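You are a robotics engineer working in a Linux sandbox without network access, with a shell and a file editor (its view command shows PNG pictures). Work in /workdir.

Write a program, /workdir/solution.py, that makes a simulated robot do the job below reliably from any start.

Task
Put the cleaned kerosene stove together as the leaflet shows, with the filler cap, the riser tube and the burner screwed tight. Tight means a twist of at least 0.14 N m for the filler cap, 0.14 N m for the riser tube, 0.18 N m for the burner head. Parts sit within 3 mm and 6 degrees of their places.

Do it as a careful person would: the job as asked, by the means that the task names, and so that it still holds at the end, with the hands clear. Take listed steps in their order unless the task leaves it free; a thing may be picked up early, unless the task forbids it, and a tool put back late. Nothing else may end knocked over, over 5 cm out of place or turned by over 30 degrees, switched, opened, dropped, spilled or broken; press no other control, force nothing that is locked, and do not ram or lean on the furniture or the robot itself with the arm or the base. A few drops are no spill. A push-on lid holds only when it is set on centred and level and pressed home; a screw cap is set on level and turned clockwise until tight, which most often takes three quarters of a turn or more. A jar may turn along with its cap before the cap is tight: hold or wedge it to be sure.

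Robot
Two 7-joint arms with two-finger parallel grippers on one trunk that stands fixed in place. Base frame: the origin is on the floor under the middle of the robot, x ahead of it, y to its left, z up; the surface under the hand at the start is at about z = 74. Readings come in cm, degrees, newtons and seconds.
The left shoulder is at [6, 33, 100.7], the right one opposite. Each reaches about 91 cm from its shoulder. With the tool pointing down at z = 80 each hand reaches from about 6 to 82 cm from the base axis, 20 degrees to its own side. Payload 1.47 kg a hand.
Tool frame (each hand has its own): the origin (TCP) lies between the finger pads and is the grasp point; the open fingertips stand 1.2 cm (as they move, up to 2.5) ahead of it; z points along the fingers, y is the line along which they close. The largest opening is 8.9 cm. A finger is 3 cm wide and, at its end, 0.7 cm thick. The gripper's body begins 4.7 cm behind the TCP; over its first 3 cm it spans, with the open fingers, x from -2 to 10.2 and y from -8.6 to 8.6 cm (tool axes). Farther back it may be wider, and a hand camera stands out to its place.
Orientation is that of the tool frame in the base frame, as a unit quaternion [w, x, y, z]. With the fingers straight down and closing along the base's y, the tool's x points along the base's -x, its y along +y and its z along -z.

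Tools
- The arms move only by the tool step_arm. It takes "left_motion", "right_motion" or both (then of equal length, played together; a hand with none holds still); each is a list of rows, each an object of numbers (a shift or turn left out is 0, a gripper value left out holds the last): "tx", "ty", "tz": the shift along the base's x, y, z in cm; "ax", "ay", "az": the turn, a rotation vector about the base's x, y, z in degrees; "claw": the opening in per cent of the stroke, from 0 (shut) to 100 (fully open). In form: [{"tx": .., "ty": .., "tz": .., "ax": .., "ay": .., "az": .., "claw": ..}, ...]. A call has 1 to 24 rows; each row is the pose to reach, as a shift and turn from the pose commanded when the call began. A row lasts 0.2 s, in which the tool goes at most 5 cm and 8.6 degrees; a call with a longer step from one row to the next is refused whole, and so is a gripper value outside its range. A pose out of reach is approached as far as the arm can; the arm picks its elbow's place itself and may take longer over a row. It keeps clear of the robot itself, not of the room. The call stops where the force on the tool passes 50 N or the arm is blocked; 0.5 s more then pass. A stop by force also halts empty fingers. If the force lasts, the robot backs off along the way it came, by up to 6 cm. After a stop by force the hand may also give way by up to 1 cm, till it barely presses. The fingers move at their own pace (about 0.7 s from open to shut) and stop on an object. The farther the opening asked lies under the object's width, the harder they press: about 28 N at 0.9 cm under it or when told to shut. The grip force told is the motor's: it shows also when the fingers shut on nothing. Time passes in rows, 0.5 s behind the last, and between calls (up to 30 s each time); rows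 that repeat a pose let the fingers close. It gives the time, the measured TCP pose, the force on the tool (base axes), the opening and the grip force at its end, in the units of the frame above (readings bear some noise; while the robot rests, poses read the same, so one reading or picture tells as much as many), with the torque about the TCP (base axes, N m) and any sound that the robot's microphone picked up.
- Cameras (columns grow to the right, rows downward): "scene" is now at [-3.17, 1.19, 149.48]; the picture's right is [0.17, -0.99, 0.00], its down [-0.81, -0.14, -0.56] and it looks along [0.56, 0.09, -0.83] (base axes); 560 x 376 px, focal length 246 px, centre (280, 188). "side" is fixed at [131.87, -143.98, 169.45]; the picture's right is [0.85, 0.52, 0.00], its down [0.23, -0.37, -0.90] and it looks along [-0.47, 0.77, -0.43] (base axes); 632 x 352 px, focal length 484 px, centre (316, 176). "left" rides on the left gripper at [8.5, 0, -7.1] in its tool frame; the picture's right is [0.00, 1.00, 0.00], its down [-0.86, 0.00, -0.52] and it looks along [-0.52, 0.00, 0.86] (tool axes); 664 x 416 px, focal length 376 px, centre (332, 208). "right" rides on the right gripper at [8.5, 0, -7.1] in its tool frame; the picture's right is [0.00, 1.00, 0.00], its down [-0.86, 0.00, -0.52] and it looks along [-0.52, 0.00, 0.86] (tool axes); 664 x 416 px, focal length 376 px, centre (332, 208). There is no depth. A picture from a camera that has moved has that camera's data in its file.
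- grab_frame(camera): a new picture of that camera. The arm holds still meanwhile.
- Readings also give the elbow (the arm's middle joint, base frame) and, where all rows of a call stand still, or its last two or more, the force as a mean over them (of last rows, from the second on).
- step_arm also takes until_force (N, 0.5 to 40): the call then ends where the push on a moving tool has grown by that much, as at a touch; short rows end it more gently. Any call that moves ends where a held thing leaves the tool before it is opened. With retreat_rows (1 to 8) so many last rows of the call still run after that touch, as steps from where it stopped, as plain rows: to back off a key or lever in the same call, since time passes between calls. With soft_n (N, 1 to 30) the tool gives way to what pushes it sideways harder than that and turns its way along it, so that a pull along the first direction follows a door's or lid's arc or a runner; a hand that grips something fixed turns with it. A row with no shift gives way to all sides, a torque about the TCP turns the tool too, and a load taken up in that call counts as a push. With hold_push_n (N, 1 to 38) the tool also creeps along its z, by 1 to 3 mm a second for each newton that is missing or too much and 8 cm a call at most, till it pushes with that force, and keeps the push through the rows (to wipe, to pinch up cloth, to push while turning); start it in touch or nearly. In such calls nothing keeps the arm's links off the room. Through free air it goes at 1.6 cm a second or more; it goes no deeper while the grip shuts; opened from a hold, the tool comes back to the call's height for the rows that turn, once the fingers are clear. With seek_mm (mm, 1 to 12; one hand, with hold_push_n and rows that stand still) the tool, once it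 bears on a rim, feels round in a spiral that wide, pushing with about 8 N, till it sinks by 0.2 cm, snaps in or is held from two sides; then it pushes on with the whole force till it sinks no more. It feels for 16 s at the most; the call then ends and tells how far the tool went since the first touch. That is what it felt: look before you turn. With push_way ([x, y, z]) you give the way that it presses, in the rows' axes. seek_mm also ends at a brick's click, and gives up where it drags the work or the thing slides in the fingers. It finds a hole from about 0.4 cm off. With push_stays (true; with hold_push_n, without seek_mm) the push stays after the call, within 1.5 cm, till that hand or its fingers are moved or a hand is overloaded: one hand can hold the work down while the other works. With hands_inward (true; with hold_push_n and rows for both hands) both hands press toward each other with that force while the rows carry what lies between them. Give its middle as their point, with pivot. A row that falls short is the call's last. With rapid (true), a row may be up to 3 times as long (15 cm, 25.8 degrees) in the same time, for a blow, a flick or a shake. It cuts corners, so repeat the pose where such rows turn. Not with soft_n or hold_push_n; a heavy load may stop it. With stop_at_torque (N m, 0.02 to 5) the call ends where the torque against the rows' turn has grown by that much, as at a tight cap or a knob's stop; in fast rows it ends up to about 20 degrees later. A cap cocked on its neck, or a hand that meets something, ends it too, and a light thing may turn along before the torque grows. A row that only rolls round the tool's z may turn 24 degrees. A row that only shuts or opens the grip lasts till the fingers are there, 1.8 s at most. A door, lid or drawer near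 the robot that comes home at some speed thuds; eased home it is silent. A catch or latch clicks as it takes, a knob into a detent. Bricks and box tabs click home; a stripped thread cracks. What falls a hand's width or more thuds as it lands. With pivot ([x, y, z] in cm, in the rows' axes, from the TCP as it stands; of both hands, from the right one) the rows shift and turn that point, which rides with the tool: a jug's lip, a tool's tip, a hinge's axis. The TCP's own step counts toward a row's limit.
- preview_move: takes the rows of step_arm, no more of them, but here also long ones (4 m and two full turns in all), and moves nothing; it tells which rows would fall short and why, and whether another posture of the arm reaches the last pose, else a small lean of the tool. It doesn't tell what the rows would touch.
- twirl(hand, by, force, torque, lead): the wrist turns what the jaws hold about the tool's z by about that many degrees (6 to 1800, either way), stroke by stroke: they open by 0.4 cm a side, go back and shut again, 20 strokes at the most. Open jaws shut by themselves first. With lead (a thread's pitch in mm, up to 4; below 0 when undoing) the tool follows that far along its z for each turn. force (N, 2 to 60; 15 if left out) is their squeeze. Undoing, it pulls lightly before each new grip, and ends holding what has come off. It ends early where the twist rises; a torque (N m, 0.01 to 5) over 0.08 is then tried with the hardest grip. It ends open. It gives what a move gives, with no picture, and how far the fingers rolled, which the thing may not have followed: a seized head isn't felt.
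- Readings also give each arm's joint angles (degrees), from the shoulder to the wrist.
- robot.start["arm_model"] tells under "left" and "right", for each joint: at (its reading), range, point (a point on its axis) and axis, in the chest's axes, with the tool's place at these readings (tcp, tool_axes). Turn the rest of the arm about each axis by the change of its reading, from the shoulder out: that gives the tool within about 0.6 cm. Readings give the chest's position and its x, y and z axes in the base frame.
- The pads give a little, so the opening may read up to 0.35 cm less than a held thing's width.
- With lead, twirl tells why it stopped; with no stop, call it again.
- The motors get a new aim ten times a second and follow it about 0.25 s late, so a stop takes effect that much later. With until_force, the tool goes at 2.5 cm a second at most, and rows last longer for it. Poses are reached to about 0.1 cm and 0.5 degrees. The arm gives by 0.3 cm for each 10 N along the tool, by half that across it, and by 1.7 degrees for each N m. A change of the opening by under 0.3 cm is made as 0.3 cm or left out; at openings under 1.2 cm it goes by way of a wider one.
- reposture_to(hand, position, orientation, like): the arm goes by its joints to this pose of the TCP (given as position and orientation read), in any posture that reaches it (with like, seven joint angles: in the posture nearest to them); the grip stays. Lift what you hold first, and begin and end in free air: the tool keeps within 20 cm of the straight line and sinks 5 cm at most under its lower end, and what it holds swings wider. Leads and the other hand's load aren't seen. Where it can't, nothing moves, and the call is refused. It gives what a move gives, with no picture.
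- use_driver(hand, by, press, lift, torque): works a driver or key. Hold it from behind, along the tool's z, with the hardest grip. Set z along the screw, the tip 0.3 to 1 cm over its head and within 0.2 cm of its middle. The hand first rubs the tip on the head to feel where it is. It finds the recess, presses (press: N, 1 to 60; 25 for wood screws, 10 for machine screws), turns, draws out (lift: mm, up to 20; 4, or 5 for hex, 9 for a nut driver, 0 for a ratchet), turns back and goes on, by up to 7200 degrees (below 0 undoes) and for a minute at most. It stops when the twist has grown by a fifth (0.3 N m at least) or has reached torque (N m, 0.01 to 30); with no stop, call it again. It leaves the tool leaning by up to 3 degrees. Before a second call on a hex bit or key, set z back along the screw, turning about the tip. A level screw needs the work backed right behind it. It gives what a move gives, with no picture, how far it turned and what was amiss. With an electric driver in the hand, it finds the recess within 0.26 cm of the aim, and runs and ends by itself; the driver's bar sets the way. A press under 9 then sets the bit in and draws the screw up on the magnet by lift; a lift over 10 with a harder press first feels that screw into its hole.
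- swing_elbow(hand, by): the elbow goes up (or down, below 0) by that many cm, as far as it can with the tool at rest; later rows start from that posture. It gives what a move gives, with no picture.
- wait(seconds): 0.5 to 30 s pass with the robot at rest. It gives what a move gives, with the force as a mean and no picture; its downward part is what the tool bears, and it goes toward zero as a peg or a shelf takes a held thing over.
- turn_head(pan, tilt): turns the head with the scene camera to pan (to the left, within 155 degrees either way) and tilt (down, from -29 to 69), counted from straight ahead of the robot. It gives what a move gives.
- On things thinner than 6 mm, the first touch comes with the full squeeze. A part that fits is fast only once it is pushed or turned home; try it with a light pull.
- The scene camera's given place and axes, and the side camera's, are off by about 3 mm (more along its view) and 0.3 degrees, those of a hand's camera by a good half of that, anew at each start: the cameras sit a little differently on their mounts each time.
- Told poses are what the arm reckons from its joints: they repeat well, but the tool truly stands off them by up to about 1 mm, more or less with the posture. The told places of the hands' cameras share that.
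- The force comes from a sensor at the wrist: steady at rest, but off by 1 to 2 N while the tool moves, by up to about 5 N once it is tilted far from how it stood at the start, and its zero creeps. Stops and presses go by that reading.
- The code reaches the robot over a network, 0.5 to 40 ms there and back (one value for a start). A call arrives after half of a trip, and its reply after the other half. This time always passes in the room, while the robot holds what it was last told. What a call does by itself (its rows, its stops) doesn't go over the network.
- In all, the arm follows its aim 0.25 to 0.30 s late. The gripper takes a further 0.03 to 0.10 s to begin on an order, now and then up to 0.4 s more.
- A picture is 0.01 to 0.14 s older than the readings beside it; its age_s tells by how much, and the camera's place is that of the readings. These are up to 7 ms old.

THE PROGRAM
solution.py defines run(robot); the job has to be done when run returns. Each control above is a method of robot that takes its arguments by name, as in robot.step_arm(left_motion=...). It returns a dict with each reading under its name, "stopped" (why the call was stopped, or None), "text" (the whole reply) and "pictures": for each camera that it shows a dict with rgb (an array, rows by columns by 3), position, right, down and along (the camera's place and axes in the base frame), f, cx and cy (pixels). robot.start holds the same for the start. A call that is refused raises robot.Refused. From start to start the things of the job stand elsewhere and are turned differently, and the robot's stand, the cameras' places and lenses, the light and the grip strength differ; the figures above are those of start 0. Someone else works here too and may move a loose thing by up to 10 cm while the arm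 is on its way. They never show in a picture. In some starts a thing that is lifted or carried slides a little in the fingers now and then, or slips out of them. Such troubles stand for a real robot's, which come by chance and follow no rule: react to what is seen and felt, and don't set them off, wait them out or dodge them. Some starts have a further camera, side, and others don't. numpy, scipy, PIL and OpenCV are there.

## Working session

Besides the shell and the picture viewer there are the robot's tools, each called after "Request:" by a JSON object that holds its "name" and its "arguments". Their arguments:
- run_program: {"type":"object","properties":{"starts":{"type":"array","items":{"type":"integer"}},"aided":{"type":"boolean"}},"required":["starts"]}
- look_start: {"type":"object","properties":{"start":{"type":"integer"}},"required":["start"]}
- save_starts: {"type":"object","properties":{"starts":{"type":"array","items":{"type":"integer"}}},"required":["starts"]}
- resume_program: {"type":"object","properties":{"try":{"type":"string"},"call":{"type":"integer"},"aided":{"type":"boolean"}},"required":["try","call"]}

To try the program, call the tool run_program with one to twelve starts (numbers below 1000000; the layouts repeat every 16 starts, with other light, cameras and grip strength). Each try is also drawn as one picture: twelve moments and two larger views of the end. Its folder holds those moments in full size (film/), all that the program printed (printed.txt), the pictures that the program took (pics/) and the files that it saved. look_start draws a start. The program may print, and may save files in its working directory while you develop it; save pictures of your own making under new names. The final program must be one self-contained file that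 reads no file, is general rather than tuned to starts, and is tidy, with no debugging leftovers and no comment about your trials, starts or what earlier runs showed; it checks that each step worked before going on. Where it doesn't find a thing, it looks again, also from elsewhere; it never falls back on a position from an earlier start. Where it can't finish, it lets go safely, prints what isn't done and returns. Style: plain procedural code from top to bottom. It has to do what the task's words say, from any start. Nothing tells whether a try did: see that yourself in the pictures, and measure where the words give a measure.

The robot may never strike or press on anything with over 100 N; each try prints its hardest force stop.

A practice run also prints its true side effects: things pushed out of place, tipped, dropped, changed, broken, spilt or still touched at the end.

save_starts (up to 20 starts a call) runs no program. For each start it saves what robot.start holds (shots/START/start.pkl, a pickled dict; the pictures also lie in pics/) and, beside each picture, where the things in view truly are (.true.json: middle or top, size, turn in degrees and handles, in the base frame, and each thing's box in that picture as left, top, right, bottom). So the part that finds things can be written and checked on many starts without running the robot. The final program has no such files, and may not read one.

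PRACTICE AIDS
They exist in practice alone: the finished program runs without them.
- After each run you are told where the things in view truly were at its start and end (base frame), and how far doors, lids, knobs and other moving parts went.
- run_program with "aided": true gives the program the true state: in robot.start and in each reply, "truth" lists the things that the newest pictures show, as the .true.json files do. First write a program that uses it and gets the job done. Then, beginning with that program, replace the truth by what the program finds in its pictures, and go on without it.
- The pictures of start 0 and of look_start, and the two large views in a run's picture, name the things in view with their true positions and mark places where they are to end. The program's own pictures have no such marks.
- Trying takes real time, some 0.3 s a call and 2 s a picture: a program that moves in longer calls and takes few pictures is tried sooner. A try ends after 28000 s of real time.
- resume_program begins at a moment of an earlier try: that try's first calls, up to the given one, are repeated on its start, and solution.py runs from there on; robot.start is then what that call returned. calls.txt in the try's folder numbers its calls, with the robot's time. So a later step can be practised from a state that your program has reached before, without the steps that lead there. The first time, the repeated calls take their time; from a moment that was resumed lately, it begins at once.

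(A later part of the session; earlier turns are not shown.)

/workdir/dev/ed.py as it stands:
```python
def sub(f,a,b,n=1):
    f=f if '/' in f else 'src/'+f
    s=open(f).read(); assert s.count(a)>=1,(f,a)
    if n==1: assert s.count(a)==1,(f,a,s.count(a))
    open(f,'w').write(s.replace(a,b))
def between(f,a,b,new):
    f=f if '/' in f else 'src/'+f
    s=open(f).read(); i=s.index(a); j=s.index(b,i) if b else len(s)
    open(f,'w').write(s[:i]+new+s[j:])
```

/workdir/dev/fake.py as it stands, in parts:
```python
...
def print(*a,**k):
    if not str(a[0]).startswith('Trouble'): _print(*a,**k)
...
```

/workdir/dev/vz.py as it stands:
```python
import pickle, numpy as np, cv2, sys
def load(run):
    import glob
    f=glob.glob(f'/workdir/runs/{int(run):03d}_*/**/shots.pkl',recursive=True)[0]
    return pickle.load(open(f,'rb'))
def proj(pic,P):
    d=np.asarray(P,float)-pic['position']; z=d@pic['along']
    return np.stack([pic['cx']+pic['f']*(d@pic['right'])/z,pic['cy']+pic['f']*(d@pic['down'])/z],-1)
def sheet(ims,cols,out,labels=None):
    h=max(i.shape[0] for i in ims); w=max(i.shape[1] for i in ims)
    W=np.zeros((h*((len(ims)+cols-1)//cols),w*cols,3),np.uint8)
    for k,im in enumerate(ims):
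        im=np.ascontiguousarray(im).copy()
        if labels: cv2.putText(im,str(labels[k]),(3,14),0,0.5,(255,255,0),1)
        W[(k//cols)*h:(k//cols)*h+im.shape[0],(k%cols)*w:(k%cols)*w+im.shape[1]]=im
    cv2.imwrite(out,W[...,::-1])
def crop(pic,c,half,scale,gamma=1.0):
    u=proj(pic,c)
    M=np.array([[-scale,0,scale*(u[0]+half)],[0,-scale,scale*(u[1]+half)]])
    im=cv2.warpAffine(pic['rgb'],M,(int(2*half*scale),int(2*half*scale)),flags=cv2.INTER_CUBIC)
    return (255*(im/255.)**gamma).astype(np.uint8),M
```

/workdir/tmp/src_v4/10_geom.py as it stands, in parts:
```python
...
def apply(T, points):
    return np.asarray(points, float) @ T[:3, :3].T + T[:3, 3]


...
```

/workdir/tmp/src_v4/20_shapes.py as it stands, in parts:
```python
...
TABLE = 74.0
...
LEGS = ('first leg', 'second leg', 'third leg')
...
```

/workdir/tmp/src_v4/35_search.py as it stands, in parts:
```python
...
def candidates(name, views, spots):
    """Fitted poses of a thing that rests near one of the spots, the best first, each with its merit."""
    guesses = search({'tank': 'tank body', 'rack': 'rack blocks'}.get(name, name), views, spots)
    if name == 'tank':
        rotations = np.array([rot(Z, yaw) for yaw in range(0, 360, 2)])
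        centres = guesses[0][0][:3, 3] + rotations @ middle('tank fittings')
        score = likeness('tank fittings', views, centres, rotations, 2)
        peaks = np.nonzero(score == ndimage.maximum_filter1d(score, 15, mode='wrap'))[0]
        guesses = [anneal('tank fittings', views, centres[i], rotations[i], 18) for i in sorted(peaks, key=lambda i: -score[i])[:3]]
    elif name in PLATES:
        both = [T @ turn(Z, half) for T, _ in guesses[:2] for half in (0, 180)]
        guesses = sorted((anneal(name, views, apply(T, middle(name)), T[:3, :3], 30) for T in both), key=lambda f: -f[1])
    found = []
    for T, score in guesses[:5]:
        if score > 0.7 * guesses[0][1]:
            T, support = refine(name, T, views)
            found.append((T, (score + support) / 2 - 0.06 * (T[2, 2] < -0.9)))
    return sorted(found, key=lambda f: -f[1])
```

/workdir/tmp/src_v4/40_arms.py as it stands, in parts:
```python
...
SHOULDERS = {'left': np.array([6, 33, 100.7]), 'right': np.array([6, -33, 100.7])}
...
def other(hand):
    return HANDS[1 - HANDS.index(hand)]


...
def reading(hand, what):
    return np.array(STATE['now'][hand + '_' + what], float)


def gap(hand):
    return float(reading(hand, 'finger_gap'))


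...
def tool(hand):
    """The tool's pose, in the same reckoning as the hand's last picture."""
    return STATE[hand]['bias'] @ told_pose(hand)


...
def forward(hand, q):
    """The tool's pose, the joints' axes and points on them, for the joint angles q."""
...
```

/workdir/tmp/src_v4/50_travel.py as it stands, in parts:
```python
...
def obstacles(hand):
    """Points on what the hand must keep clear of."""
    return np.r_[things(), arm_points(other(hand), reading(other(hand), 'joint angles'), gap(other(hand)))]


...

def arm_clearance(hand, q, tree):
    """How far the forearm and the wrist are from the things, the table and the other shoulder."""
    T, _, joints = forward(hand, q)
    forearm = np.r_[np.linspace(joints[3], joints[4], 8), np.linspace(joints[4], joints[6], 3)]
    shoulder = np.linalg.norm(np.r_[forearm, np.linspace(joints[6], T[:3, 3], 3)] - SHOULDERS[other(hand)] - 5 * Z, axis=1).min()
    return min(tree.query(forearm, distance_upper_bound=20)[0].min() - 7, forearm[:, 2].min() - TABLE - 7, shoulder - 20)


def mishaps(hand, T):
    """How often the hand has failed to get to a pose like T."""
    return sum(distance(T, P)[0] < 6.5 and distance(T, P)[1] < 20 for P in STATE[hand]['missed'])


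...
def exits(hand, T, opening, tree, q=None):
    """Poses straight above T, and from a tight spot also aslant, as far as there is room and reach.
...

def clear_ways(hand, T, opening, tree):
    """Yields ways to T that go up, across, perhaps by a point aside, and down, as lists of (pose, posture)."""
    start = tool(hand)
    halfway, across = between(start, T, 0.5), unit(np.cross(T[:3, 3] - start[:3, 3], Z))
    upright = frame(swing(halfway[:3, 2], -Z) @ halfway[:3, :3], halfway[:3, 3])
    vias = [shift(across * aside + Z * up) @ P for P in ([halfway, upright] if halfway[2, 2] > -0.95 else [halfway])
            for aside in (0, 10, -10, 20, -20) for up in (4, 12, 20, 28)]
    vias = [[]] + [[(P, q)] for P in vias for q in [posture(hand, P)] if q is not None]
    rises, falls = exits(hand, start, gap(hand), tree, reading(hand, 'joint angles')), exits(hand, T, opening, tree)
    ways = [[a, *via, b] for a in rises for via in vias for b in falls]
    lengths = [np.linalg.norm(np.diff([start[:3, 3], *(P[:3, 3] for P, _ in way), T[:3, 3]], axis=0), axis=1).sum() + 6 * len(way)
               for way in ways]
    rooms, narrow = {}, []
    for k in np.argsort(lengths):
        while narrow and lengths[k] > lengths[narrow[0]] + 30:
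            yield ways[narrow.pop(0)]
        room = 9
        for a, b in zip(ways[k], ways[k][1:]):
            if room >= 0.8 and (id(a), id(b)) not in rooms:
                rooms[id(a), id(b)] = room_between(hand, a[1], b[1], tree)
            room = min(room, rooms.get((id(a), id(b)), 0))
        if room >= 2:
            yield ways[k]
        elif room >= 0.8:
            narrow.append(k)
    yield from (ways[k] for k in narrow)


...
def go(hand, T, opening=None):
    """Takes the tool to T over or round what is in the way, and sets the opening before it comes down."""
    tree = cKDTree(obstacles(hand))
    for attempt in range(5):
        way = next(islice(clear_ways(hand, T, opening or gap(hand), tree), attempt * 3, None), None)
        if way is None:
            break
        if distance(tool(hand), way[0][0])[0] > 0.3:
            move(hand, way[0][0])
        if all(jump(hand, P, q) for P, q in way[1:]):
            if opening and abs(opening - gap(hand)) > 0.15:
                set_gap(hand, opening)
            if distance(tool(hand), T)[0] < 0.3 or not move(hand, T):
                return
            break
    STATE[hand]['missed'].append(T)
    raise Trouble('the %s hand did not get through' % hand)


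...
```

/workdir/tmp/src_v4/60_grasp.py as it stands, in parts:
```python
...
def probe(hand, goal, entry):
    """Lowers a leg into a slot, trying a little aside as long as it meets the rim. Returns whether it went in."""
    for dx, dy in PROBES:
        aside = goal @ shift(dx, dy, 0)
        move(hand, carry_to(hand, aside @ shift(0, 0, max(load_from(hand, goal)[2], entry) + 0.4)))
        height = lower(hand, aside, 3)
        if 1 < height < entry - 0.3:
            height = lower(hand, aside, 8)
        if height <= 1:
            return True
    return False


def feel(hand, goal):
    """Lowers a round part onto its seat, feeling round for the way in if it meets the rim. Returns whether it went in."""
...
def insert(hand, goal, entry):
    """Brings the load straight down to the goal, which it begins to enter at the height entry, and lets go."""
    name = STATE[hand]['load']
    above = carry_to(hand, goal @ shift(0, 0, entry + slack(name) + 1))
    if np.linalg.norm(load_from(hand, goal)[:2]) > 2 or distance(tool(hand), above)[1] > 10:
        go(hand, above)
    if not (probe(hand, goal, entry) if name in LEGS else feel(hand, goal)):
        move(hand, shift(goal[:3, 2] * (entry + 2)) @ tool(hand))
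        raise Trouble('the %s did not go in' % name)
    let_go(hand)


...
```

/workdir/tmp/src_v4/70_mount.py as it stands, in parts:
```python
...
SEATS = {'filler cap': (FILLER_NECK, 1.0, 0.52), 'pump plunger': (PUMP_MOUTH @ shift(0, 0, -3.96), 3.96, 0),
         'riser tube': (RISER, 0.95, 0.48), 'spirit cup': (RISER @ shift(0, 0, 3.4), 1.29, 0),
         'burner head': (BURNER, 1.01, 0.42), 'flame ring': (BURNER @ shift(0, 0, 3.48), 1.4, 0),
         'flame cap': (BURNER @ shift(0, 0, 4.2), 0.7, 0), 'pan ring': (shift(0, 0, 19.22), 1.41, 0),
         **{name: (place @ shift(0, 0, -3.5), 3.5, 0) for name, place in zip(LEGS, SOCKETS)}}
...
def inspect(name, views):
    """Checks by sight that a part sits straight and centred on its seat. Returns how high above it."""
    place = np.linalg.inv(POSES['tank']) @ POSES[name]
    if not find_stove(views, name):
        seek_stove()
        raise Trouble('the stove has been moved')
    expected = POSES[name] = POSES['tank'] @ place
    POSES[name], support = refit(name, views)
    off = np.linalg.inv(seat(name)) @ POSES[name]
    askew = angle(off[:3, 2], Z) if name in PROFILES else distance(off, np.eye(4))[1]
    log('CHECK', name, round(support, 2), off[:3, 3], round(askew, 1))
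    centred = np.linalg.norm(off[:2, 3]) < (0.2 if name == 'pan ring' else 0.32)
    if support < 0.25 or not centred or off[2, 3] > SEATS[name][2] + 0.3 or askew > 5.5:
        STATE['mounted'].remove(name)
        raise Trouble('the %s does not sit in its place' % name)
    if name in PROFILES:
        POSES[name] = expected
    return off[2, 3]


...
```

```bash
cd /workdir && grep -h -A1 "REFUSED" runs/025_*/log.txt runs/026_*/log.txt | cut -c1-330 | head -50; cat dev/data.py; cat dev/ed.py; cat runs/026_start47/printed.txt | head -40
```

```text
   REFUSED reposture_to it found no way there; nothing moved
185 step l  p[62.3  -0.9  89.34] f[0.6 0.8 0.1] m[-0.19  0.15  0.  ] g2.64/27 
   REFUSED reposture_to it found no way there; nothing moved
186 repo l  p[51.74  0.39 92.99] f[ 0.5 -0.7 -0.6] m[0.11 0.08 0.01] g2.64/28 
--
   REFUSED reposture_to it found no way there; nothing moved
147 step l  p[ 42.8  -23.12  90.67] f[ 0.2 -0.3  0.2] m[ 0.05  0.02 -0.01] g8.88/0 
   REFUSED reposture_to it found no way there; nothing moved
148 step l  p[ 42.83 -23.11  93.68] f[ 0.2 -0.4  0.3] m[ 0.07  0.03 -0.01] g8.88/0 
--
   REFUSED reposture_to it found no way there; nothing moved
161 step l  p[ 29.89  14.61 103.89] f[ 0.5 -0.1  0.4] m[ 0.    0.13 -0.01] g5.61/0 
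   REFUSED reposture_to it found no way there; nothing moved
162 repo l  p[32.84 -4.21 96.89] f[ 0.7 -0.4  0.4] m[0.03 0.18 0.01] g5.61/0 
   REFUSED reposture_to it found no way there; nothing moved
163 repo l  p[ 34.4  -13.56  93.39] f[ 0.9  0.  -0.2] m[-0.02  0.15  0.  ] g5.61/0 
--
   REFUSED reposture_to it found no way there; nothing moved
180 step r  p[ 39.29 -22.76  90.02] f[-0.9  1.  -1.1] m[-0.12 -0.11 -0.05] g2.65/27 
   REFUSED reposture_to it found no way there; nothing moved
181 repo r  p[45.85 -5.04 93.18] f[-0.2 -0.5 -1.1] m[ 0.05 -0.03  0.02] g2.65/28 
   REFUSED reposture_to it found no way there; nothing moved
182 step r  p[45.88 -5.07 99.21] f[-0.4 -0.3 -1.1] m[ 0.02 -0.05  0.  ] g2.65/28 
   REFUSED reposture_to it found no way there; nothing moved
183 repo r  p[ 52.43  12.58 103.4 ] f[ 0.4 -0.1 -1. ] m[-0.02  0.05  0.09] g2.65/27 
--
   REFUSED reposture_to it found no way there; nothing moved
156 step r  p[32.51 -8.15 95.88] f[-0.6 -0.1 -0.8] m[-0.02 -0.07 -0.03] g2.76/28 
   REFUSED reposture_to it found no way there; nothing moved
157 step r  p[ 32.5   -8.19 101.84] f[-0.5 -0.2 -0.6] m[-0.03 -0.04 -0.02] g2.76/28 
   REFUSED reposture_to it found no way there; nothing moved
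158 repo r  p[33.27  2.37 99.11] f[-0.1 -0.1  0. ] m[-0.08  0.08  0.02] g2.76/28 
   REFUSED reposture_to it found no way there; nothing moved
159 step r  p[ 33.27   2.35 102.13] f[-0.5  0.1 -0.2] m[-0.09  0.02 -0.03] g2.76/28 
--
   REFUSED reposture_to it found no way there; nothing moved
TROUBLE the right hand did not get through
--
   REFUSED reposture_to it found no way there; nothing moved
162 step r  p[ 33.3    8.97 103.74] f[-0.4  0.3 -0.6] m[-0.08 -0.01 -0.03] g2.76/28 
   REFUSED reposture_to it found no way there; nothing moved
163 step r  p[ 33.28   8.96 109.71] f[-0.5 -0.2 -0.4] m[-0.03 -0.01 -0.01] g2.76/28 
--
   REFUSED reposture_to it found no way there; nothing moved
165 step r  p[ 33.06   9.52 114.69] f[-0.7 -0.3 -0.5] m[-0.05  0.   -0.03] g2.76/29 
--
   REFUSED reposture_to it found no way there; nothing moved
167 step r  p[ 32.98   9.88 114.14] f[-0.7  0.   0.1] m[-0.15  0.06 -0.04] g2.76/28 
--
   REFUSED reposture_to it found no way there; nothing moved
import sys; sys.path.insert(0,'/workdir/dev')
import numpy as np, cv2, pickle, glob, json, time
from vz import sheet
np.set_printoptions(precision=2,suppress=True,linewidth=170)
for f in sorted(glob.glob('/workdir/src/*.py')): exec(compile(open(f).read(),f,'exec'))
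def survey_views(s):
    f=sorted(glob.glob(f'/workdir/runs/009_start{s}/views.pkl')+glob.glob(f'/workdir/runs/010_start{s}/views.pkl'))[0]
    V=pickle.load(open(f,'rb'))
    if isinstance(V,tuple): V=V[0]
    for v in V: v['rgb']=v['rgb'].astype(np.float32)
    return V
def true_things(s):
    th={}
    for f in sorted(glob.glob(f'/workdir/shots/{s%16}/pics/*.true.json')):
        for t in json.load(open(f))['things']: th[(t['name'],tuple(t['centre']))]=t
    return list(th.values())
def overlay(view,items,c=None,half=None,scale=3,gamma=0.7,spacing=3):
    pts=[outline({**view,'hiders':view['hiders']+[o for o in items if o[1] is not T and len(o[0]['V'])>100 and view.get('mutual')]},s,T,spacing) for s,T in items]
    allp=np.vstack([p[1] for p in pts]+[np.zeros((0,2))])
    if len(allp)==0: allp=np.array([[332,208.]])
    if c is None: c=(allp.min(0)+allp.max(0))/2
    if half is None: half=(allp.max(0)-allp.min(0))/2+10
    half=np.ones(2)*half
    if scale>20: scale=scale/(2*half.max())
    M=np.array([[scale,0,scale*(half[0]-c[0])],[0,scale,scale*(half[1]-c[1])]])
    im=cv2.warpAffine(view['rgb'].astype(np.float32),M,(int(2*half[0]*scale),int(2*half[1]*scale)),flags=cv2.INTER_CUBIC)
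    im=(255*(np.clip(im,0,255)/255.)**gamma).astype(np.uint8)
    for own,u,n,con in pts:
        for q,cc in zip(u@M[:,:2].T+M[:,2],con):
            cv2.circle(im,(int(q[0]*16),int(q[1]*16)),12,(0,255,0) if cc else (255,0,255),-1,cv2.LINE_AA,4)
    return im
def sub(f,a,b,n=1):
    f=f if '/' in f else 'src/'+f
    s=open(f).read(); assert s.count(a)>=1,(f,a)
    if n==1: assert s.count(a)==1,(f,a,s.count(a))
    open(f,'w').write(s.replace(a,b))
def between(f,a,b,new):
    f=f if '/' in f else 'src/'+f
    s=open(f).read(); i=s.index(a); j=s.index(b,i) if b else len(s)
    open(f,'w').write(s[:i]+new+s[j:])
```

```bash
cd /workdir && for r in 025_start22 025_start41; do echo "#### $r"; dev/L $r | grep -v "in hand\|last look\|seen\|lowered" | cut -c1-190 | head -90; done
```

```text
#### 025_start22
26 == checkpoint surveyed call 26 t 43.6 19:29:06
30 plan right 0.77 2.86 4.9 tilt 0 lean 0 False
36 took filler cap True 2.88 2.86 [-0.   -0.01  0.02]
45 == checkpoint put filler cap call 45 t 101.4 19:30:06
45 turning 0.9 right 131 180 [43.45 12.46 84.74] [ 0.63  0.12 -0.77] 2.14
60 CHECK filler cap 0.6 [-0.06  0.05  0.58] 1.3
100    twist [0.14 0.14 0.17 0.19 0.2  0.21]
107 tightened filler cap [0.   0.   0.   0.   0.   0.   0.   0.21] height 0.07
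112 CHECK filler cap 0.57 [ 0.01 -0.03  0.02] 0.2
112 == checkpoint done filler cap call 112 t 216.9 19:33:03
118 plan left 0.76 2.38 4.4 tilt 20 lean 20 False
124 took pump plunger True 2.35 2.38 [-0.02 -0.   -0.04]
137 == checkpoint put pump plunger call 137 t 264.9 19:34:04
142 CHECK pump plunger 0.68 [-0.04 -0.   -0.  ] 0.3
142 == checkpoint done pump plunger call 142 t 270.6 19:34:12
146 plan left 0.14 2.64 4.6 tilt 38 lean 55 False
146    REFUSED reposture_to it found no way there; nothing moved
147    REFUSED reposture_to it found no way there; nothing moved
151 TROUBLE the left hand did not get through
158 plan left 0.02 2.64 4.6 tilt 38 lean 55 False
160    REFUSED reposture_to it found no way there; nothing moved
161    REFUSED reposture_to it found no way there; nothing moved
162    REFUSED reposture_to it found no way there; nothing moved
165 TROUBLE the left hand did not get through
170 plan right -0.6 2.64 4.6 tilt 28 lean 65 False
178 took riser tube True 2.65 2.64 [0.04 0.04 0.04]
179    REFUSED reposture_to it found no way there; nothing moved
180    REFUSED reposture_to it found no way there; nothing moved
181    REFUSED reposture_to it found no way there; nothing moved
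182    REFUSED reposture_to it found no way there; nothing moved
193 == checkpoint put riser tube call 193 t 393.4 19:37:25
193 turning 0.73 right 100 180 [45.98 22.88 79.42] [ 0.37 -0.44 -0.82] 1.2
211 CHECK riser tube 0.61 [-0.02 -0.03  0.47] 0.3
251    twist [0.14 0.14 0.17 0.18 0.2  0.23]
259 tightened riser tube [0.   0.   0.   0.   0.   0.   0.   0.21] height 0.03
265 CHECK riser tube 0.66 [-0.03 -0.    0.02] 0.2
265 == checkpoint done riser tube call 265 t 530.0 19:41:57
269 plan left 0.82 5.38 7.4 tilt 0 lean 0 False
275 took spirit cup True 5.4 5.38 [-0.04  0.03 -0.01]
284 == checkpoint put spirit cup call 284 t 561.5 19:42:34
289 CHECK spirit cup 0.47 [-0.07  0.02 -0.01] 2.0
289 == checkpoint done spirit cup call 289 t 567.0 19:42:41
293 plan left 0.88 4.18 6.2 tilt 0 lean 0 False
299 took burner head True 4.12 4.18 [-0.03  0.02 -0.04]
308 == checkpoint put burner head call 308 t 598.2 19:43:21
308 turning 0.93 left 70 180 [49.17  3.28 79.08] [ 0.26  0.72 -0.64] 1.2
320 CHECK burner head 0.66 [-0.05 -0.01  0.44] 0.1
359    twist [0.13 0.2  0.23 0.27 0.33]
365 tightened burner head [0.  0.  0.  0.  0.  0.  0.  0.3] height -0.04
371 CHECK burner head 0.68 [-0.02  0.03  0.  ] 0.2
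371 == checkpoint done burner head call 371 t 713.8 19:47:56
375 plan left 0.75 4.98 7.0 tilt 15 lean 0 False
381 took flame ring True 4.87 4.98 [-0.02  0.05 -0.  ]
390 step l {'hold_push_n': 9, 'seek_mm': 4} p[53.16 14.41 92.17] f[-0.1  0.2  0.9] m[0.   0.01 0.  ] g4.83/22 stopped in row 4 (left hand): it sank and bears again, or is held from two sides
390      TEXT ["left joints allow a turn about the tool's z of: [160.0, -190.0]", 'the left tool went since the first touch: [-0.08, 0.12, -0.59]', 'stopped in row 4 (left ha
390 seek [-0.09  0.06 -0.25]
392 == checkpoint put flame ring call 392 t 751.5 19:48:51
397 CHECK flame ring 0.61 [-0.11  0.   -0.02] 1.9
397 == checkpoint done flame ring call 397 t 757.1 19:49:00
401 plan right 0.68 2.36 4.4 tilt 0 lean 0 False
409 took flame cap True 2.31 2.36 [-0.01  0.03  0.01]
419 == checkpoint put flame cap call 419 t 799.0 19:49:55
425 CHECK flame cap 0.67 [ 0.04  0.04 -0.14] 1.4
425 == checkpoint done flame cap call 425 t 811.4 19:50:10
429 plan left 0.71 0.48 2.5 tilt 1 lean 0 False
436 took first leg True 0.48 0.48 [ 0.01 -0.02 -0.01]
450 == checkpoint put first leg call 450 t 854.0 19:51:08
456 CHECK first leg 0.7 [ 0.04  0.03 -0.07] 0.3
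456 == checkpoint done first leg call 456 t 864.3 19:51:21
460 plan left 0.52 0.48 2.5 tilt 1 lean 0 False
468 took second leg True 0.53 0.48 [-0.02 -0.03 -0.04]
481 == checkpoint put second leg call 481 t 909.1 19:52:23
487 CHECK second leg 0.76 [ 0.03 -0.04 -0.02] 1.4
487 == checkpoint done second leg call 487 t 920.3 19:52:37
491 plan left 0.82 0.48 2.5 tilt 2 lean 0 False
497 took third leg True 0.48 0.48 [-0.01  0.06 -0.01]
510 == checkpoint put third leg call 510 t 958.2 19:53:33
516 CHECK third leg 0.78 [ 0.02 -0.05 -0.04] 0.9
516 == checkpoint done third leg call 516 t 965.6 19:53:47
522 plan right 0.82 2.7 4.7 tilt 0 lean 0 False
529 took pan ring True 2.83 2.7 [-0.07 -0.   -0.01]
540 == checkpoint put pan ring call 540 t 1015.8 19:54:54
546 CHECK pan ring 0.65 [ 0.   -0.24  0.04] 0.6
546 TROUBLE the pan ring does not sit in its place
550 plan left 0.92 2.7 4.7 tilt 1 lean 0 False
556 took pan ring True 2.79 2.7 [ 0.   -0.01  0.  ]
557 step l  p[ 45.74  13.52 101.97] f[ 0.8 -0.2  0.3] m[0.03 0.1  0.  ] g1.64/0 stopped in row 5 (left hand): the held thing left the tool; the commanded pose is now the 
557 TROUBLE the pan ring slipped out of the fingers
#### 025_start41
26 == checkpoint surveyed call 26 t 45.1 19:29:11
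30 plan left 0.84 2.86 4.9 tilt 0 lean 0 False
38 took filler cap True 2.95 2.86 [-0.01 -0.05 -0.04]
47 == checkpoint put filler cap call 47 t 111.5 19:30:19
47 turning 0.67 left 102 120 [41.72  1.34 79.54] [ 0.03  0.57 -0.82] 1.2
60 CHECK filler cap 0.7 [-0.06 -0.02  0.53] 0.6
112    twist [0.13 0.14 0.16 0.17 0.19 0.18 0.2  0.26]
118 tightened filler cap [0.   0.   0.   0.   0.   0.   0.   0.   0.   0.23] height 0.07
123 CHECK filler cap 0.64 [-0.05 -0.01 -0.01] 0.6
123 == checkpoint done filler cap call 123 t 239.2 19:33:55
131 plan left 0.41 2.38 4.4 tilt 18 lean 75 False
137 took pump plunger True 2.35 2.38 [ 0.05 -0.05  0.01]
148 step l {'hold_push_n': 9, 'seek_mm': 4} p[42.67 20.57 87.58] f[ 0.2  0.6 -0.2] m[0.07 0.02 0.02] g2.35/25 stopped in row 4 (left hand): it sank and bears again, or is held from two sides
148      TEXT ["left joints allow a turn about the tool's z of: [130.0, -210.0]", 'the left tool went since the first touch: [-0.16, -1.4, -0.08]', 'stopped in row 4 (left ha
148 seek [ 0.92 -0.17 -0.85]
150 == checkpoint put pump plunger call 150 t 303.7 19:35:26
159 TROUBLE the stove has been moved
163 CHECK pump plunger 0.65 [-0.02 -0.03 -0.03] 0.1
163 == checkpoint done pump plunger call 163 t 321.8 19:35:51
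167 plan left 0.18 2.64 4.6 tilt 35 lean 55 False
173 took riser tube True 2.65 2.64 [-0.01  0.06 -0.05]
185 == checkpoint put riser tube call 185 t 368.4 19:37:12
185 turning 1.03 left 58 180 [32.64 17.35 79.6 ] [ 0.48 -0.31 -0.82] 1.2
191 TROUBLE the right hand did not get through
191 turning 0.93 left 88 180 [41.8  -0.12 79.61] [ 0.02  0.57 -0.82] 1.2
206 CHECK riser tube 0.63 [ 0.05 -0.02  0.46] 0.2
245    twist [0.14 0.15 0.19 0.19 0.21]
252 tightened riser tube [0.  0.  0.  0.  0.  0.  0.  0.2] height 0.03
258 CHECK riser tube 0.62 [-0.   -0.03  0.03] 0.1
258 == checkpoint done riser tube call 258 t 510.0 19:41:37
262 plan left 0.89 5.38 7.4 tilt 1 lean 0 False
270 took spirit cup True 5.35 5.38 [-0.    0.02 -0.04]
279 == checkpoint put spirit cup call 279 t 549.0 19:42:21
284 CHECK spirit cup 0.55 [-0.02 -0.09  0.03] 0.5
284 == checkpoint done spirit cup call 284 t 554.3 19:42:28
288 plan left 0.93 4.18 6.2 tilt 0 lean 0 False
294 took burner head True 4.08 4.18 [-0.   -0.01 -0.03]
304 == checkpoint put burner head call 304 t 586.7 19:43:12
304 turning 1.02 left 58 180 [41.68 -0.16 79.48] [ 0.02  0.57 -0.82] 1.2
316 CHECK burner head 0.67 [ 0.01 -0.03  0.43] 0.1
356    twist [0.17 0.22 0.23 0.23 0.24 0.28]
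362 tightened burner head [0.   0.   0.   0.   0.   0.   0.   0.26] height -0.03
368 CHECK burner head 0.62 [ 0.05 -0.04  0.01] 0.1
368 == checkpoint done burner head call 368 t 703.1 19:47:46
375 plan left 0.86 4.98 7.0 tilt 0 lean 0 False
383 took flame ring True 4.95 4.98 [ 0.   -0.    0.02]
393 == checkpoint put flame ring call 393 t 750.3 19:48:44
398 CHECK flame ring 0.54 [-0.09 -0.1   0.02] 2.1
398 == checkpoint done flame ring call 398 t 755.9 19:48:51
402 plan left 0.69 2.36 4.4 tilt 0 lean 0 False
408 took flame cap True 2.33 2.36 [-0.04  0.06  0.01]
418 == checkpoint put flame cap call 418 t 788.8 19:49:37
423 CHECK flame cap 0.67 [ 0.02  0.01 -0.14] 0.4
423 == checkpoint done flame cap call 423 t 796.0 19:49:46
429 plan left 0.83 0.48 2.5 tilt 2 lean 0 False
436 took first leg True 0.53 0.48 [-0.03 -0.   -0.02]
450 == checkpoint put first leg call 450 t 839.7 19:50:47
456 CHECK first leg 0.76 [ 0.02 -0.   -0.05] 1.0
456 == checkpoint done first leg call 456 t 847.1 19:50:57
460 plan left 0.7 0.48 2.5 tilt 2 lean 0 False
467 took second leg True 0.47 0.48 [ 0.04  0.02 -0.02]
481 == checkpoint put second leg call 481 t 899.6 19:52:09
487 CHECK second leg 0.75 [ 0.06 -0.02 -0.04] 1.1
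487 == checkpoint done second leg call 487 t 907.0 19:52:19
493 plan left 0.7 0.48 2.5 tilt 2 lean 0 False
499 took third leg True 0.53 0.48 [-0.01  0.04 -0.04]
512 == checkpoint put third leg call 512 t 951.4 19:53:22
518 CHECK third leg 0.76 [ 0.03  0.02 -0.04] 1.0
518 == checkpoint done third leg call 518 t 958.9 19:53:35
522 plan right 0.9 2.7 4.7 tilt 0 lean 0 False
530 took pan ring True 2.85 2.7 [0.03 0.   0.03]
540 == checkpoint put pan ring call 540 t 1004.2 19:54:41
545 CHECK pan ring 0.68 [-0.02 -0.01  0.02] 0.5
545 == checkpoint done pan ring call 545 t 1014.3 19:54:56
```

```bash
cd /workdir && cat > tmp/e1.py <<'E'
exec(open('dev/ed.py').read())
# 1: higher ways after a refusal
sub('50_travel.py','''def clear_ways(hand, T, opening, tree):
    """Yields ways to T that go up, across, perhaps by a point aside, and down, as lists of (pose, posture)."""
''','''def clear_ways(hand, T, opening, tree, lowest):
    """Yields ways to T that go up, across, perhaps by a point aside, and down, as lists of (pose, posture).

    They begin and end at the two lowest heights or above, as far as the arm reaches.
    """
''')
sub('50_travel.py','''    rises, falls = exits(hand, start, gap(hand), tree, reading(hand, 'joint angles')), exits(hand, T, opening, tree)
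''','''    ends = exits(hand, start, gap(hand), tree, reading(hand, 'joint angles')), exits(hand, T, opening, tree)
    rises, falls = ([end for end in some if end[0][2, 3] > z - 0.5] or some[-1:] for some, z in zip(ends, lowest))
''')
sub('50_travel.py','''    tree = cKDTree(obstacles(hand))
    for attempt in range(5):
        way = next(islice(clear_ways(hand, T, opening or gap(hand), tree), attempt * 3, None), None)
        if way is None:
            break
''','''    tree, heights = cKDTree(obstacles(hand)), np.array([tool(hand)[2, 3], T[2, 3]])
    for higher, skipped in (((0, 0), 0), ((3, 3), 0), ((6, 6), 0), ((10, 10), 0), ((10, 15), 3), ((0, 0), 6), ((0, 0), 20)):
        way = next(islice(clear_ways(hand, T, opening or gap(hand), tree, heights + higher), skipped, None), None)
        if way is None:
            continue
''')
# 2: the other shoulder
between('50_travel.py','def arm_clearance','def mishaps','''def arm_clearance(hand, q, tree):
    """How far the forearm and the wrist are from the things, the table and the other shoulder's column."""
    T, _, joints = forward(hand, q)
    forearm = np.r_[np.linspace(joints[3], joints[4], 8), np.linspace(joints[4], joints[6], 3)]
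    away = np.r_[forearm, apply(T, np.outer([0, -10, -20, -28], Z))] - SHOULDERS[other(hand)]
    column = np.linalg.norm(away - np.clip(away[:, 2:], -25, 9) * Z, axis=1).min()
    return min(tree.query(forearm, distance_upper_bound=20)[0].min() - 7, forearm[:, 2].min() - TABLE - 7, column - 20)


''')
# 3
sub('35_search.py','''        if score > 0.7 * guesses[0][1]:''','''        if not found or score > 0.7 * guesses[0][1]:''')
E
python3 tmp/e1.py; grep -n -B3 -A12 "fell short\|TROUBLE the right hand" runs/025_start41/log.txt | cut -c1-260 | sed -n 1,40p; sed -n '/^143 /,/^151 /p' runs/025_start41/log.txt | cut -c1-250; grep -h "lowered" -B1 runs/025_*/log.txt | grep -A1 "until_force': 7" | grep -v "^--" | paste - - | awk '{print $NF}' | tr '\n' ' '
```

```text
254-189 repo r  p[ 30.2   18.93 104.69] f[-0.3 -0.3 -0.3] m[ 0.03 -0.04  0.04] g8.88/0 
255-190 step r  p[ 30.21  18.89 104.71] f[-0.3 -0.2 -0.1] m[ 0.03 -0.03  0.03] g5.20/0 
256-191 step r  p[30.24 18.87 88.99] f[-0.3  0.3  0. ] m[-0.02 -0.03  0.  ] g5.20/0 
257:TROUBLE the right hand did not get through
258-turning 0.93 left 88 180 [41.8  -0.12 79.61] [ 0.02  0.57 -0.82] 1.2
259-192 step r  p[ 30.26  18.88 104.05] f[-0.1 -0.1  0. ] m[0.01 0.   0.  ] g5.20/0 
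260-193 repo r  p[41.71 -3.   89.69] f[-0.3  0.1 -0.4] m[ 0.04 -0.05 -0.01] g5.20/0 
261-194 step r  p[41.73 -3.03 83.63] f[ 0.   0.3 -0.8] m[ 0.04 -0.01  0.02] g5.20/0 
262-195 look right
263-  seen tank 0.51 [42.15 11.35 79.37] tilt 0.0 87.6
264-196 step r  p[41.56 -1.68 81.87] f[-0.2 -0.1 -0.9] m[ 0.1  -0.03  0.  ] g3.00/0 
265-197 step r {'until_force': 4} p[41.66  0.02 79.41] f[-0.2  0.1 -0.8] m[ 0.06 -0.04  0.  ] g3.00/0 
266-198 step r  p[41.66  0.   79.38] f[-0.9  0.7 -0.7] m[-0.04  0.   -0.06] g1.25/23 
267-199 repo l  p[41.99 11.29 94.27] f[ 0.   0.2 -0.2] m[-0.01  0.01  0.  ] g3.55/0 
268-200 step l  p[42.09 11.3  94.25] f[ 0.2  0.2 -0.4] m[-0.02  0.04  0.  ] g4.67/0 
269-201 step l  p[42.08 11.3  91.24] f[-0.1  0.2 -0.3] m[-0.02 -0.01  0.01] g4.67/0 
143 look left
in hand 0.67 [-0. -0.  0.] [0.01 0.1  0.01]
  seen tank 0.49 [42.38 12.56 79.3 ] tilt 0.0 86.8
144 repo l  p[43.   25.85 95.18] f[-0.1  0.2 -0.5] m[ 0.   -0.02 -0.01] g2.35/24 
145 step l  p[43.02 25.75 92.12] f[-0.1  0.1 -0.4] m[ 0.01 -0.01  0.  ] g2.35/24 
146 step l  p[43.03 25.74 92.14] f[ 0.   0.2 -0.6] m[ 0.01 -0.01  0.  ] g2.35/25 
147 step l {'until_force': 7} p[42.84 22.08 87.81] f[ 1.8  0.1 -1.5] m[ 0.05 -0.05  0.07] g2.35/25 stopped in row 17 (left hand): the force on the tool changed by as much as was asked; the 
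  lowered 0.27
148 step l {'hold_push_n': 9, 'seek_mm': 4} p[42.67 20.57 87.58] f[ 0.2  0.6 -0.2] m[0.07 0.02 0.02] g2.35/25 stopped in row 4 (left hand): it sank and bears again, or is held from two sides; the comm
     TEXT ["left joints allow a turn about the tool's z of: [130.0, -210.0]", 'the left tool went since the first touch: [-0.16, -1.4, -0.08]', 'stopped in row 4 (left hand): it sank and bears again, or is held from two sides; the commanded pose is n
seek [ 0.92 -0.17 -0.85]
149 step l  p[42.67 20.57 87.58] f[ 0.1  0.1 -0.2] m[0.01 0.01 0.01] g3.25/0 
150 step l  p[42.82 17.52 91.58] f[-0.1  0.5 -0.1] m[-0.04  0.   -0.01] g3.25/0 
== checkpoint put pump plunger call 150 t 303.7 19:35:26
151 repo l  p[42.73 17.9  95.19] f[-0.3  0.2 -0.1] m[-0.01 -0.05  0.  ] g3.25/0 
-0.04 -0.13 0.05 -0.12 -0.07 -0.06 -0.09 0.05 -0.05 -0.1 -0.11 -0.1 -0.04 -0.24 -0.23 -0.15 -0.05 -0.05 -0.17 0.09 -0.11 -0.03 -0.13 -0.07 0.02 -0.1 -0.24 -0.08 -0.08 -0.09 0.34 -0.13 -0.01 0.01 -0.09 -0.07 0.02 0.01 0.05 -0.04 0.05 -0.02 -0.05 0.15 -0.01 -0.05 0.08 -0.12 0.04 -0.05 0.27 -0.11 -0.02 -0.05 -0.22 -0.13 -0.03 0.03 -0.09 -0.14 -0.04 -0.11 0.91 0.21 0.01 
```

```bash
cd /workdir && cat > tmp/e2.py <<'E'
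exec(open('dev/ed.py').read())
sub('60_grasp.py','''    """Lowers a leg into a slot, trying a little aside as long as it meets the rim. Returns whether it went in."""''','''    """Lowers a long part into its hole, trying a little aside as long as it meets the rim. Returns whether it went in."""''')
sub('60_grasp.py','''probe(hand, goal, entry) if name in LEGS else feel(hand, goal)''','''probe(hand, goal, entry) if entry > 2 else feel(hand, goal)''')
sub('70_mount.py','''    if support < 0.25 or not centred or off[2, 3] > SEATS[name][2] + 0.3 or askew > 5.5:''','''    raised = off[2, 3] - SEATS[name][2]
    if support < 0.25 or not centred or raised > 0.3 or askew > (5.5 if raised > 0 else 9):''')
E
python3 tmp/e2.py; python3 - <<'P'
import json,glob
f=sorted(glob.glob('/workdir/shots/11/pics/*.true.json'))[0]
d=json.load(open(f)); print(d.keys())
for t in d['things'][:16]: print(t)
P
export OMP_NUM_THREADS=1; (python3 dev/fake.py "[9,6,0,1]" > tmp/f1.txt 2>&1 &) ; python3 dev/fake.py "[2,3,15,14]" > tmp/f2.txt 2>&1; cat tmp/f1.txt tmp/f2.txt | cut -c1-330
```

```text
dict_keys(['time_s', 'things'])
{'name': 'stove tank', 'centre': [34.9, 11.3, 79.4], 'size': [18.2, 20.2, 10.8], 'yaw': -89.0, 'tilt': 0, 'foot_top_z': [74.0, 84.8], 'box': [185, 0, 389, 167]}
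{'name': 'spirit cup', 'centre': [26.6, -22.5, 75.4], 'size': [5.4, 5.4, 1.2], 'yaw': -13.0, 'tilt': 0, 'foot_top_z': [74.8, 76.0]}
{'name': 'flame ring', 'centre': [37.0, -12.5, 75.7], 'size': [5.0, 5.0, 1.8], 'yaw': -90.0, 'tilt': 0, 'foot_top_z': [74.8, 76.6], 'box': [40, 58, 100, 110]}
{'name': 'flame cap', 'centre': [35.2, -22.6, 75.9], 'size': [3.4, 3.4, 2.3], 'yaw': -49.0, 'tilt': 0, 'foot_top_z': [74.8, 77.1]}
{'name': 'pump plunger', 'centre': [57.6, 41.0, 75.1], 'size': [2.4, 2.4, 7.3], 'yaw': -80.0, 'tilt': 89, 'foot_top_z': [73.7, 76.6], 'box': [508, 215, 535, 265]}
{'name': 'stove leg', 'centre': [33.8, 30.2, 84.3], 'size': [4.5, 0.5, 19.1], 'yaw': -86.0, 'tilt': 1, 'foot_top_z': [74.7, 93.9], 'box': [461, 53, 610, 107]}
{'name': 'stove leg', 'centre': [39.3, 30.6, 84.3], 'size': [4.5, 0.5, 19.1], 'yaw': -86.0, 'tilt': 1, 'foot_top_z': [74.7, 93.9], 'box': [455, 110, 585, 188]}
{'name': 'stove leg', 'centre': [44.8, 30.9, 84.3], 'size': [4.5, 0.5, 19.1], 'yaw': -86.0, 'tilt': 1, 'foot_top_z': [74.7, 93.9], 'box': [450, 158, 565, 252]}
{'name': 'pan ring', 'centre': [49.0, -20.0, 76.1], 'size': [17.8, 17.8, 1.0], 'yaw': -90.0, 'tilt': 0, 'foot_top_z': [75.6, 76.6], 'box': [0, 114, 120, 248]}
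{'name': 'filler cap', 'centre': [36.0, -31.1, 75.6], 'size': [3.0, 3.0, 1.6], 'yaw': 150.0, 'tilt': 0, 'foot_top_z': [74.8, 76.4]}
{'name': 'riser tube', 'centre': [29.3, -29.2, 76.1], 'size': [2.8, 2.8, 4.7], 'yaw': 29.0, 'tilt': 90, 'foot_top_z': [74.2, 78.1]}
{'name': 'burner head', 'centre': [45.0, -4.3, 76.1], 'size': [5.4, 5.4, 4.9], 'yaw': -132.0, 'tilt': 64, 'foot_top_z': [71.9, 80.3], 'box': [140, 133, 193, 180]}
{'name': 'burner parts board', 'centre': [41.5, -20.0, 74.8], 'size': [25.0, 34.0, 1.6], 'yaw': -90.0, 'tilt': 0, 'foot_top_z': [74.0, 75.6], 'box': [0, 0, 169, 243]}
{'name': 'leg rack', 'centre': [42.2, 32.8, 75.9], 'size': [18.0, 24.0, 3.8], 'yaw': -86.0, 'tilt': 0, 'foot_top_z': [74.0, 77.8], 'box': [403, 4, 596, 220]}
9: sim 726s 434 calls cpu 89s <l120> [riser t r m0.1 w2.64 t27 L65] <l180> <l180>
6: sim 718s 421 calls cpu 104s <r180> [riser t l m-0.21 w2.64 t28 L65] <r180> (q4 166 riser ) <l180>
0: sim 724s 422 calls cpu 92s <l180> [riser t l m0.11 w2.64 t46 L45] <l180> <l180>
1: sim 757s 446 calls cpu 160s <r180> [riser t r m0.08 w2.64 t17 L90 VIA] [riser t l m0.06 w2.64 t35 L55] <r180> <r180>
2: sim 724s 422 calls cpu 87s <l180> <l180> <r180>
3: sim 774s 454 calls cpu 175s <l120> [pump pl l m0.23 w2.38 t60 L60 VIA] [pump pl l m-0.43 w2.38 t31 L115] <l180> <l180>
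15: sim 717s 419 calls cpu 99s <l180> [riser t r m-0.02 w2.64 t39 L55] <l180> <l180>
14: sim 723s 429 calls cpu 104s <r180> [riser t r m-0.41 w2.64 t71 L55] <r180> <r180>
```

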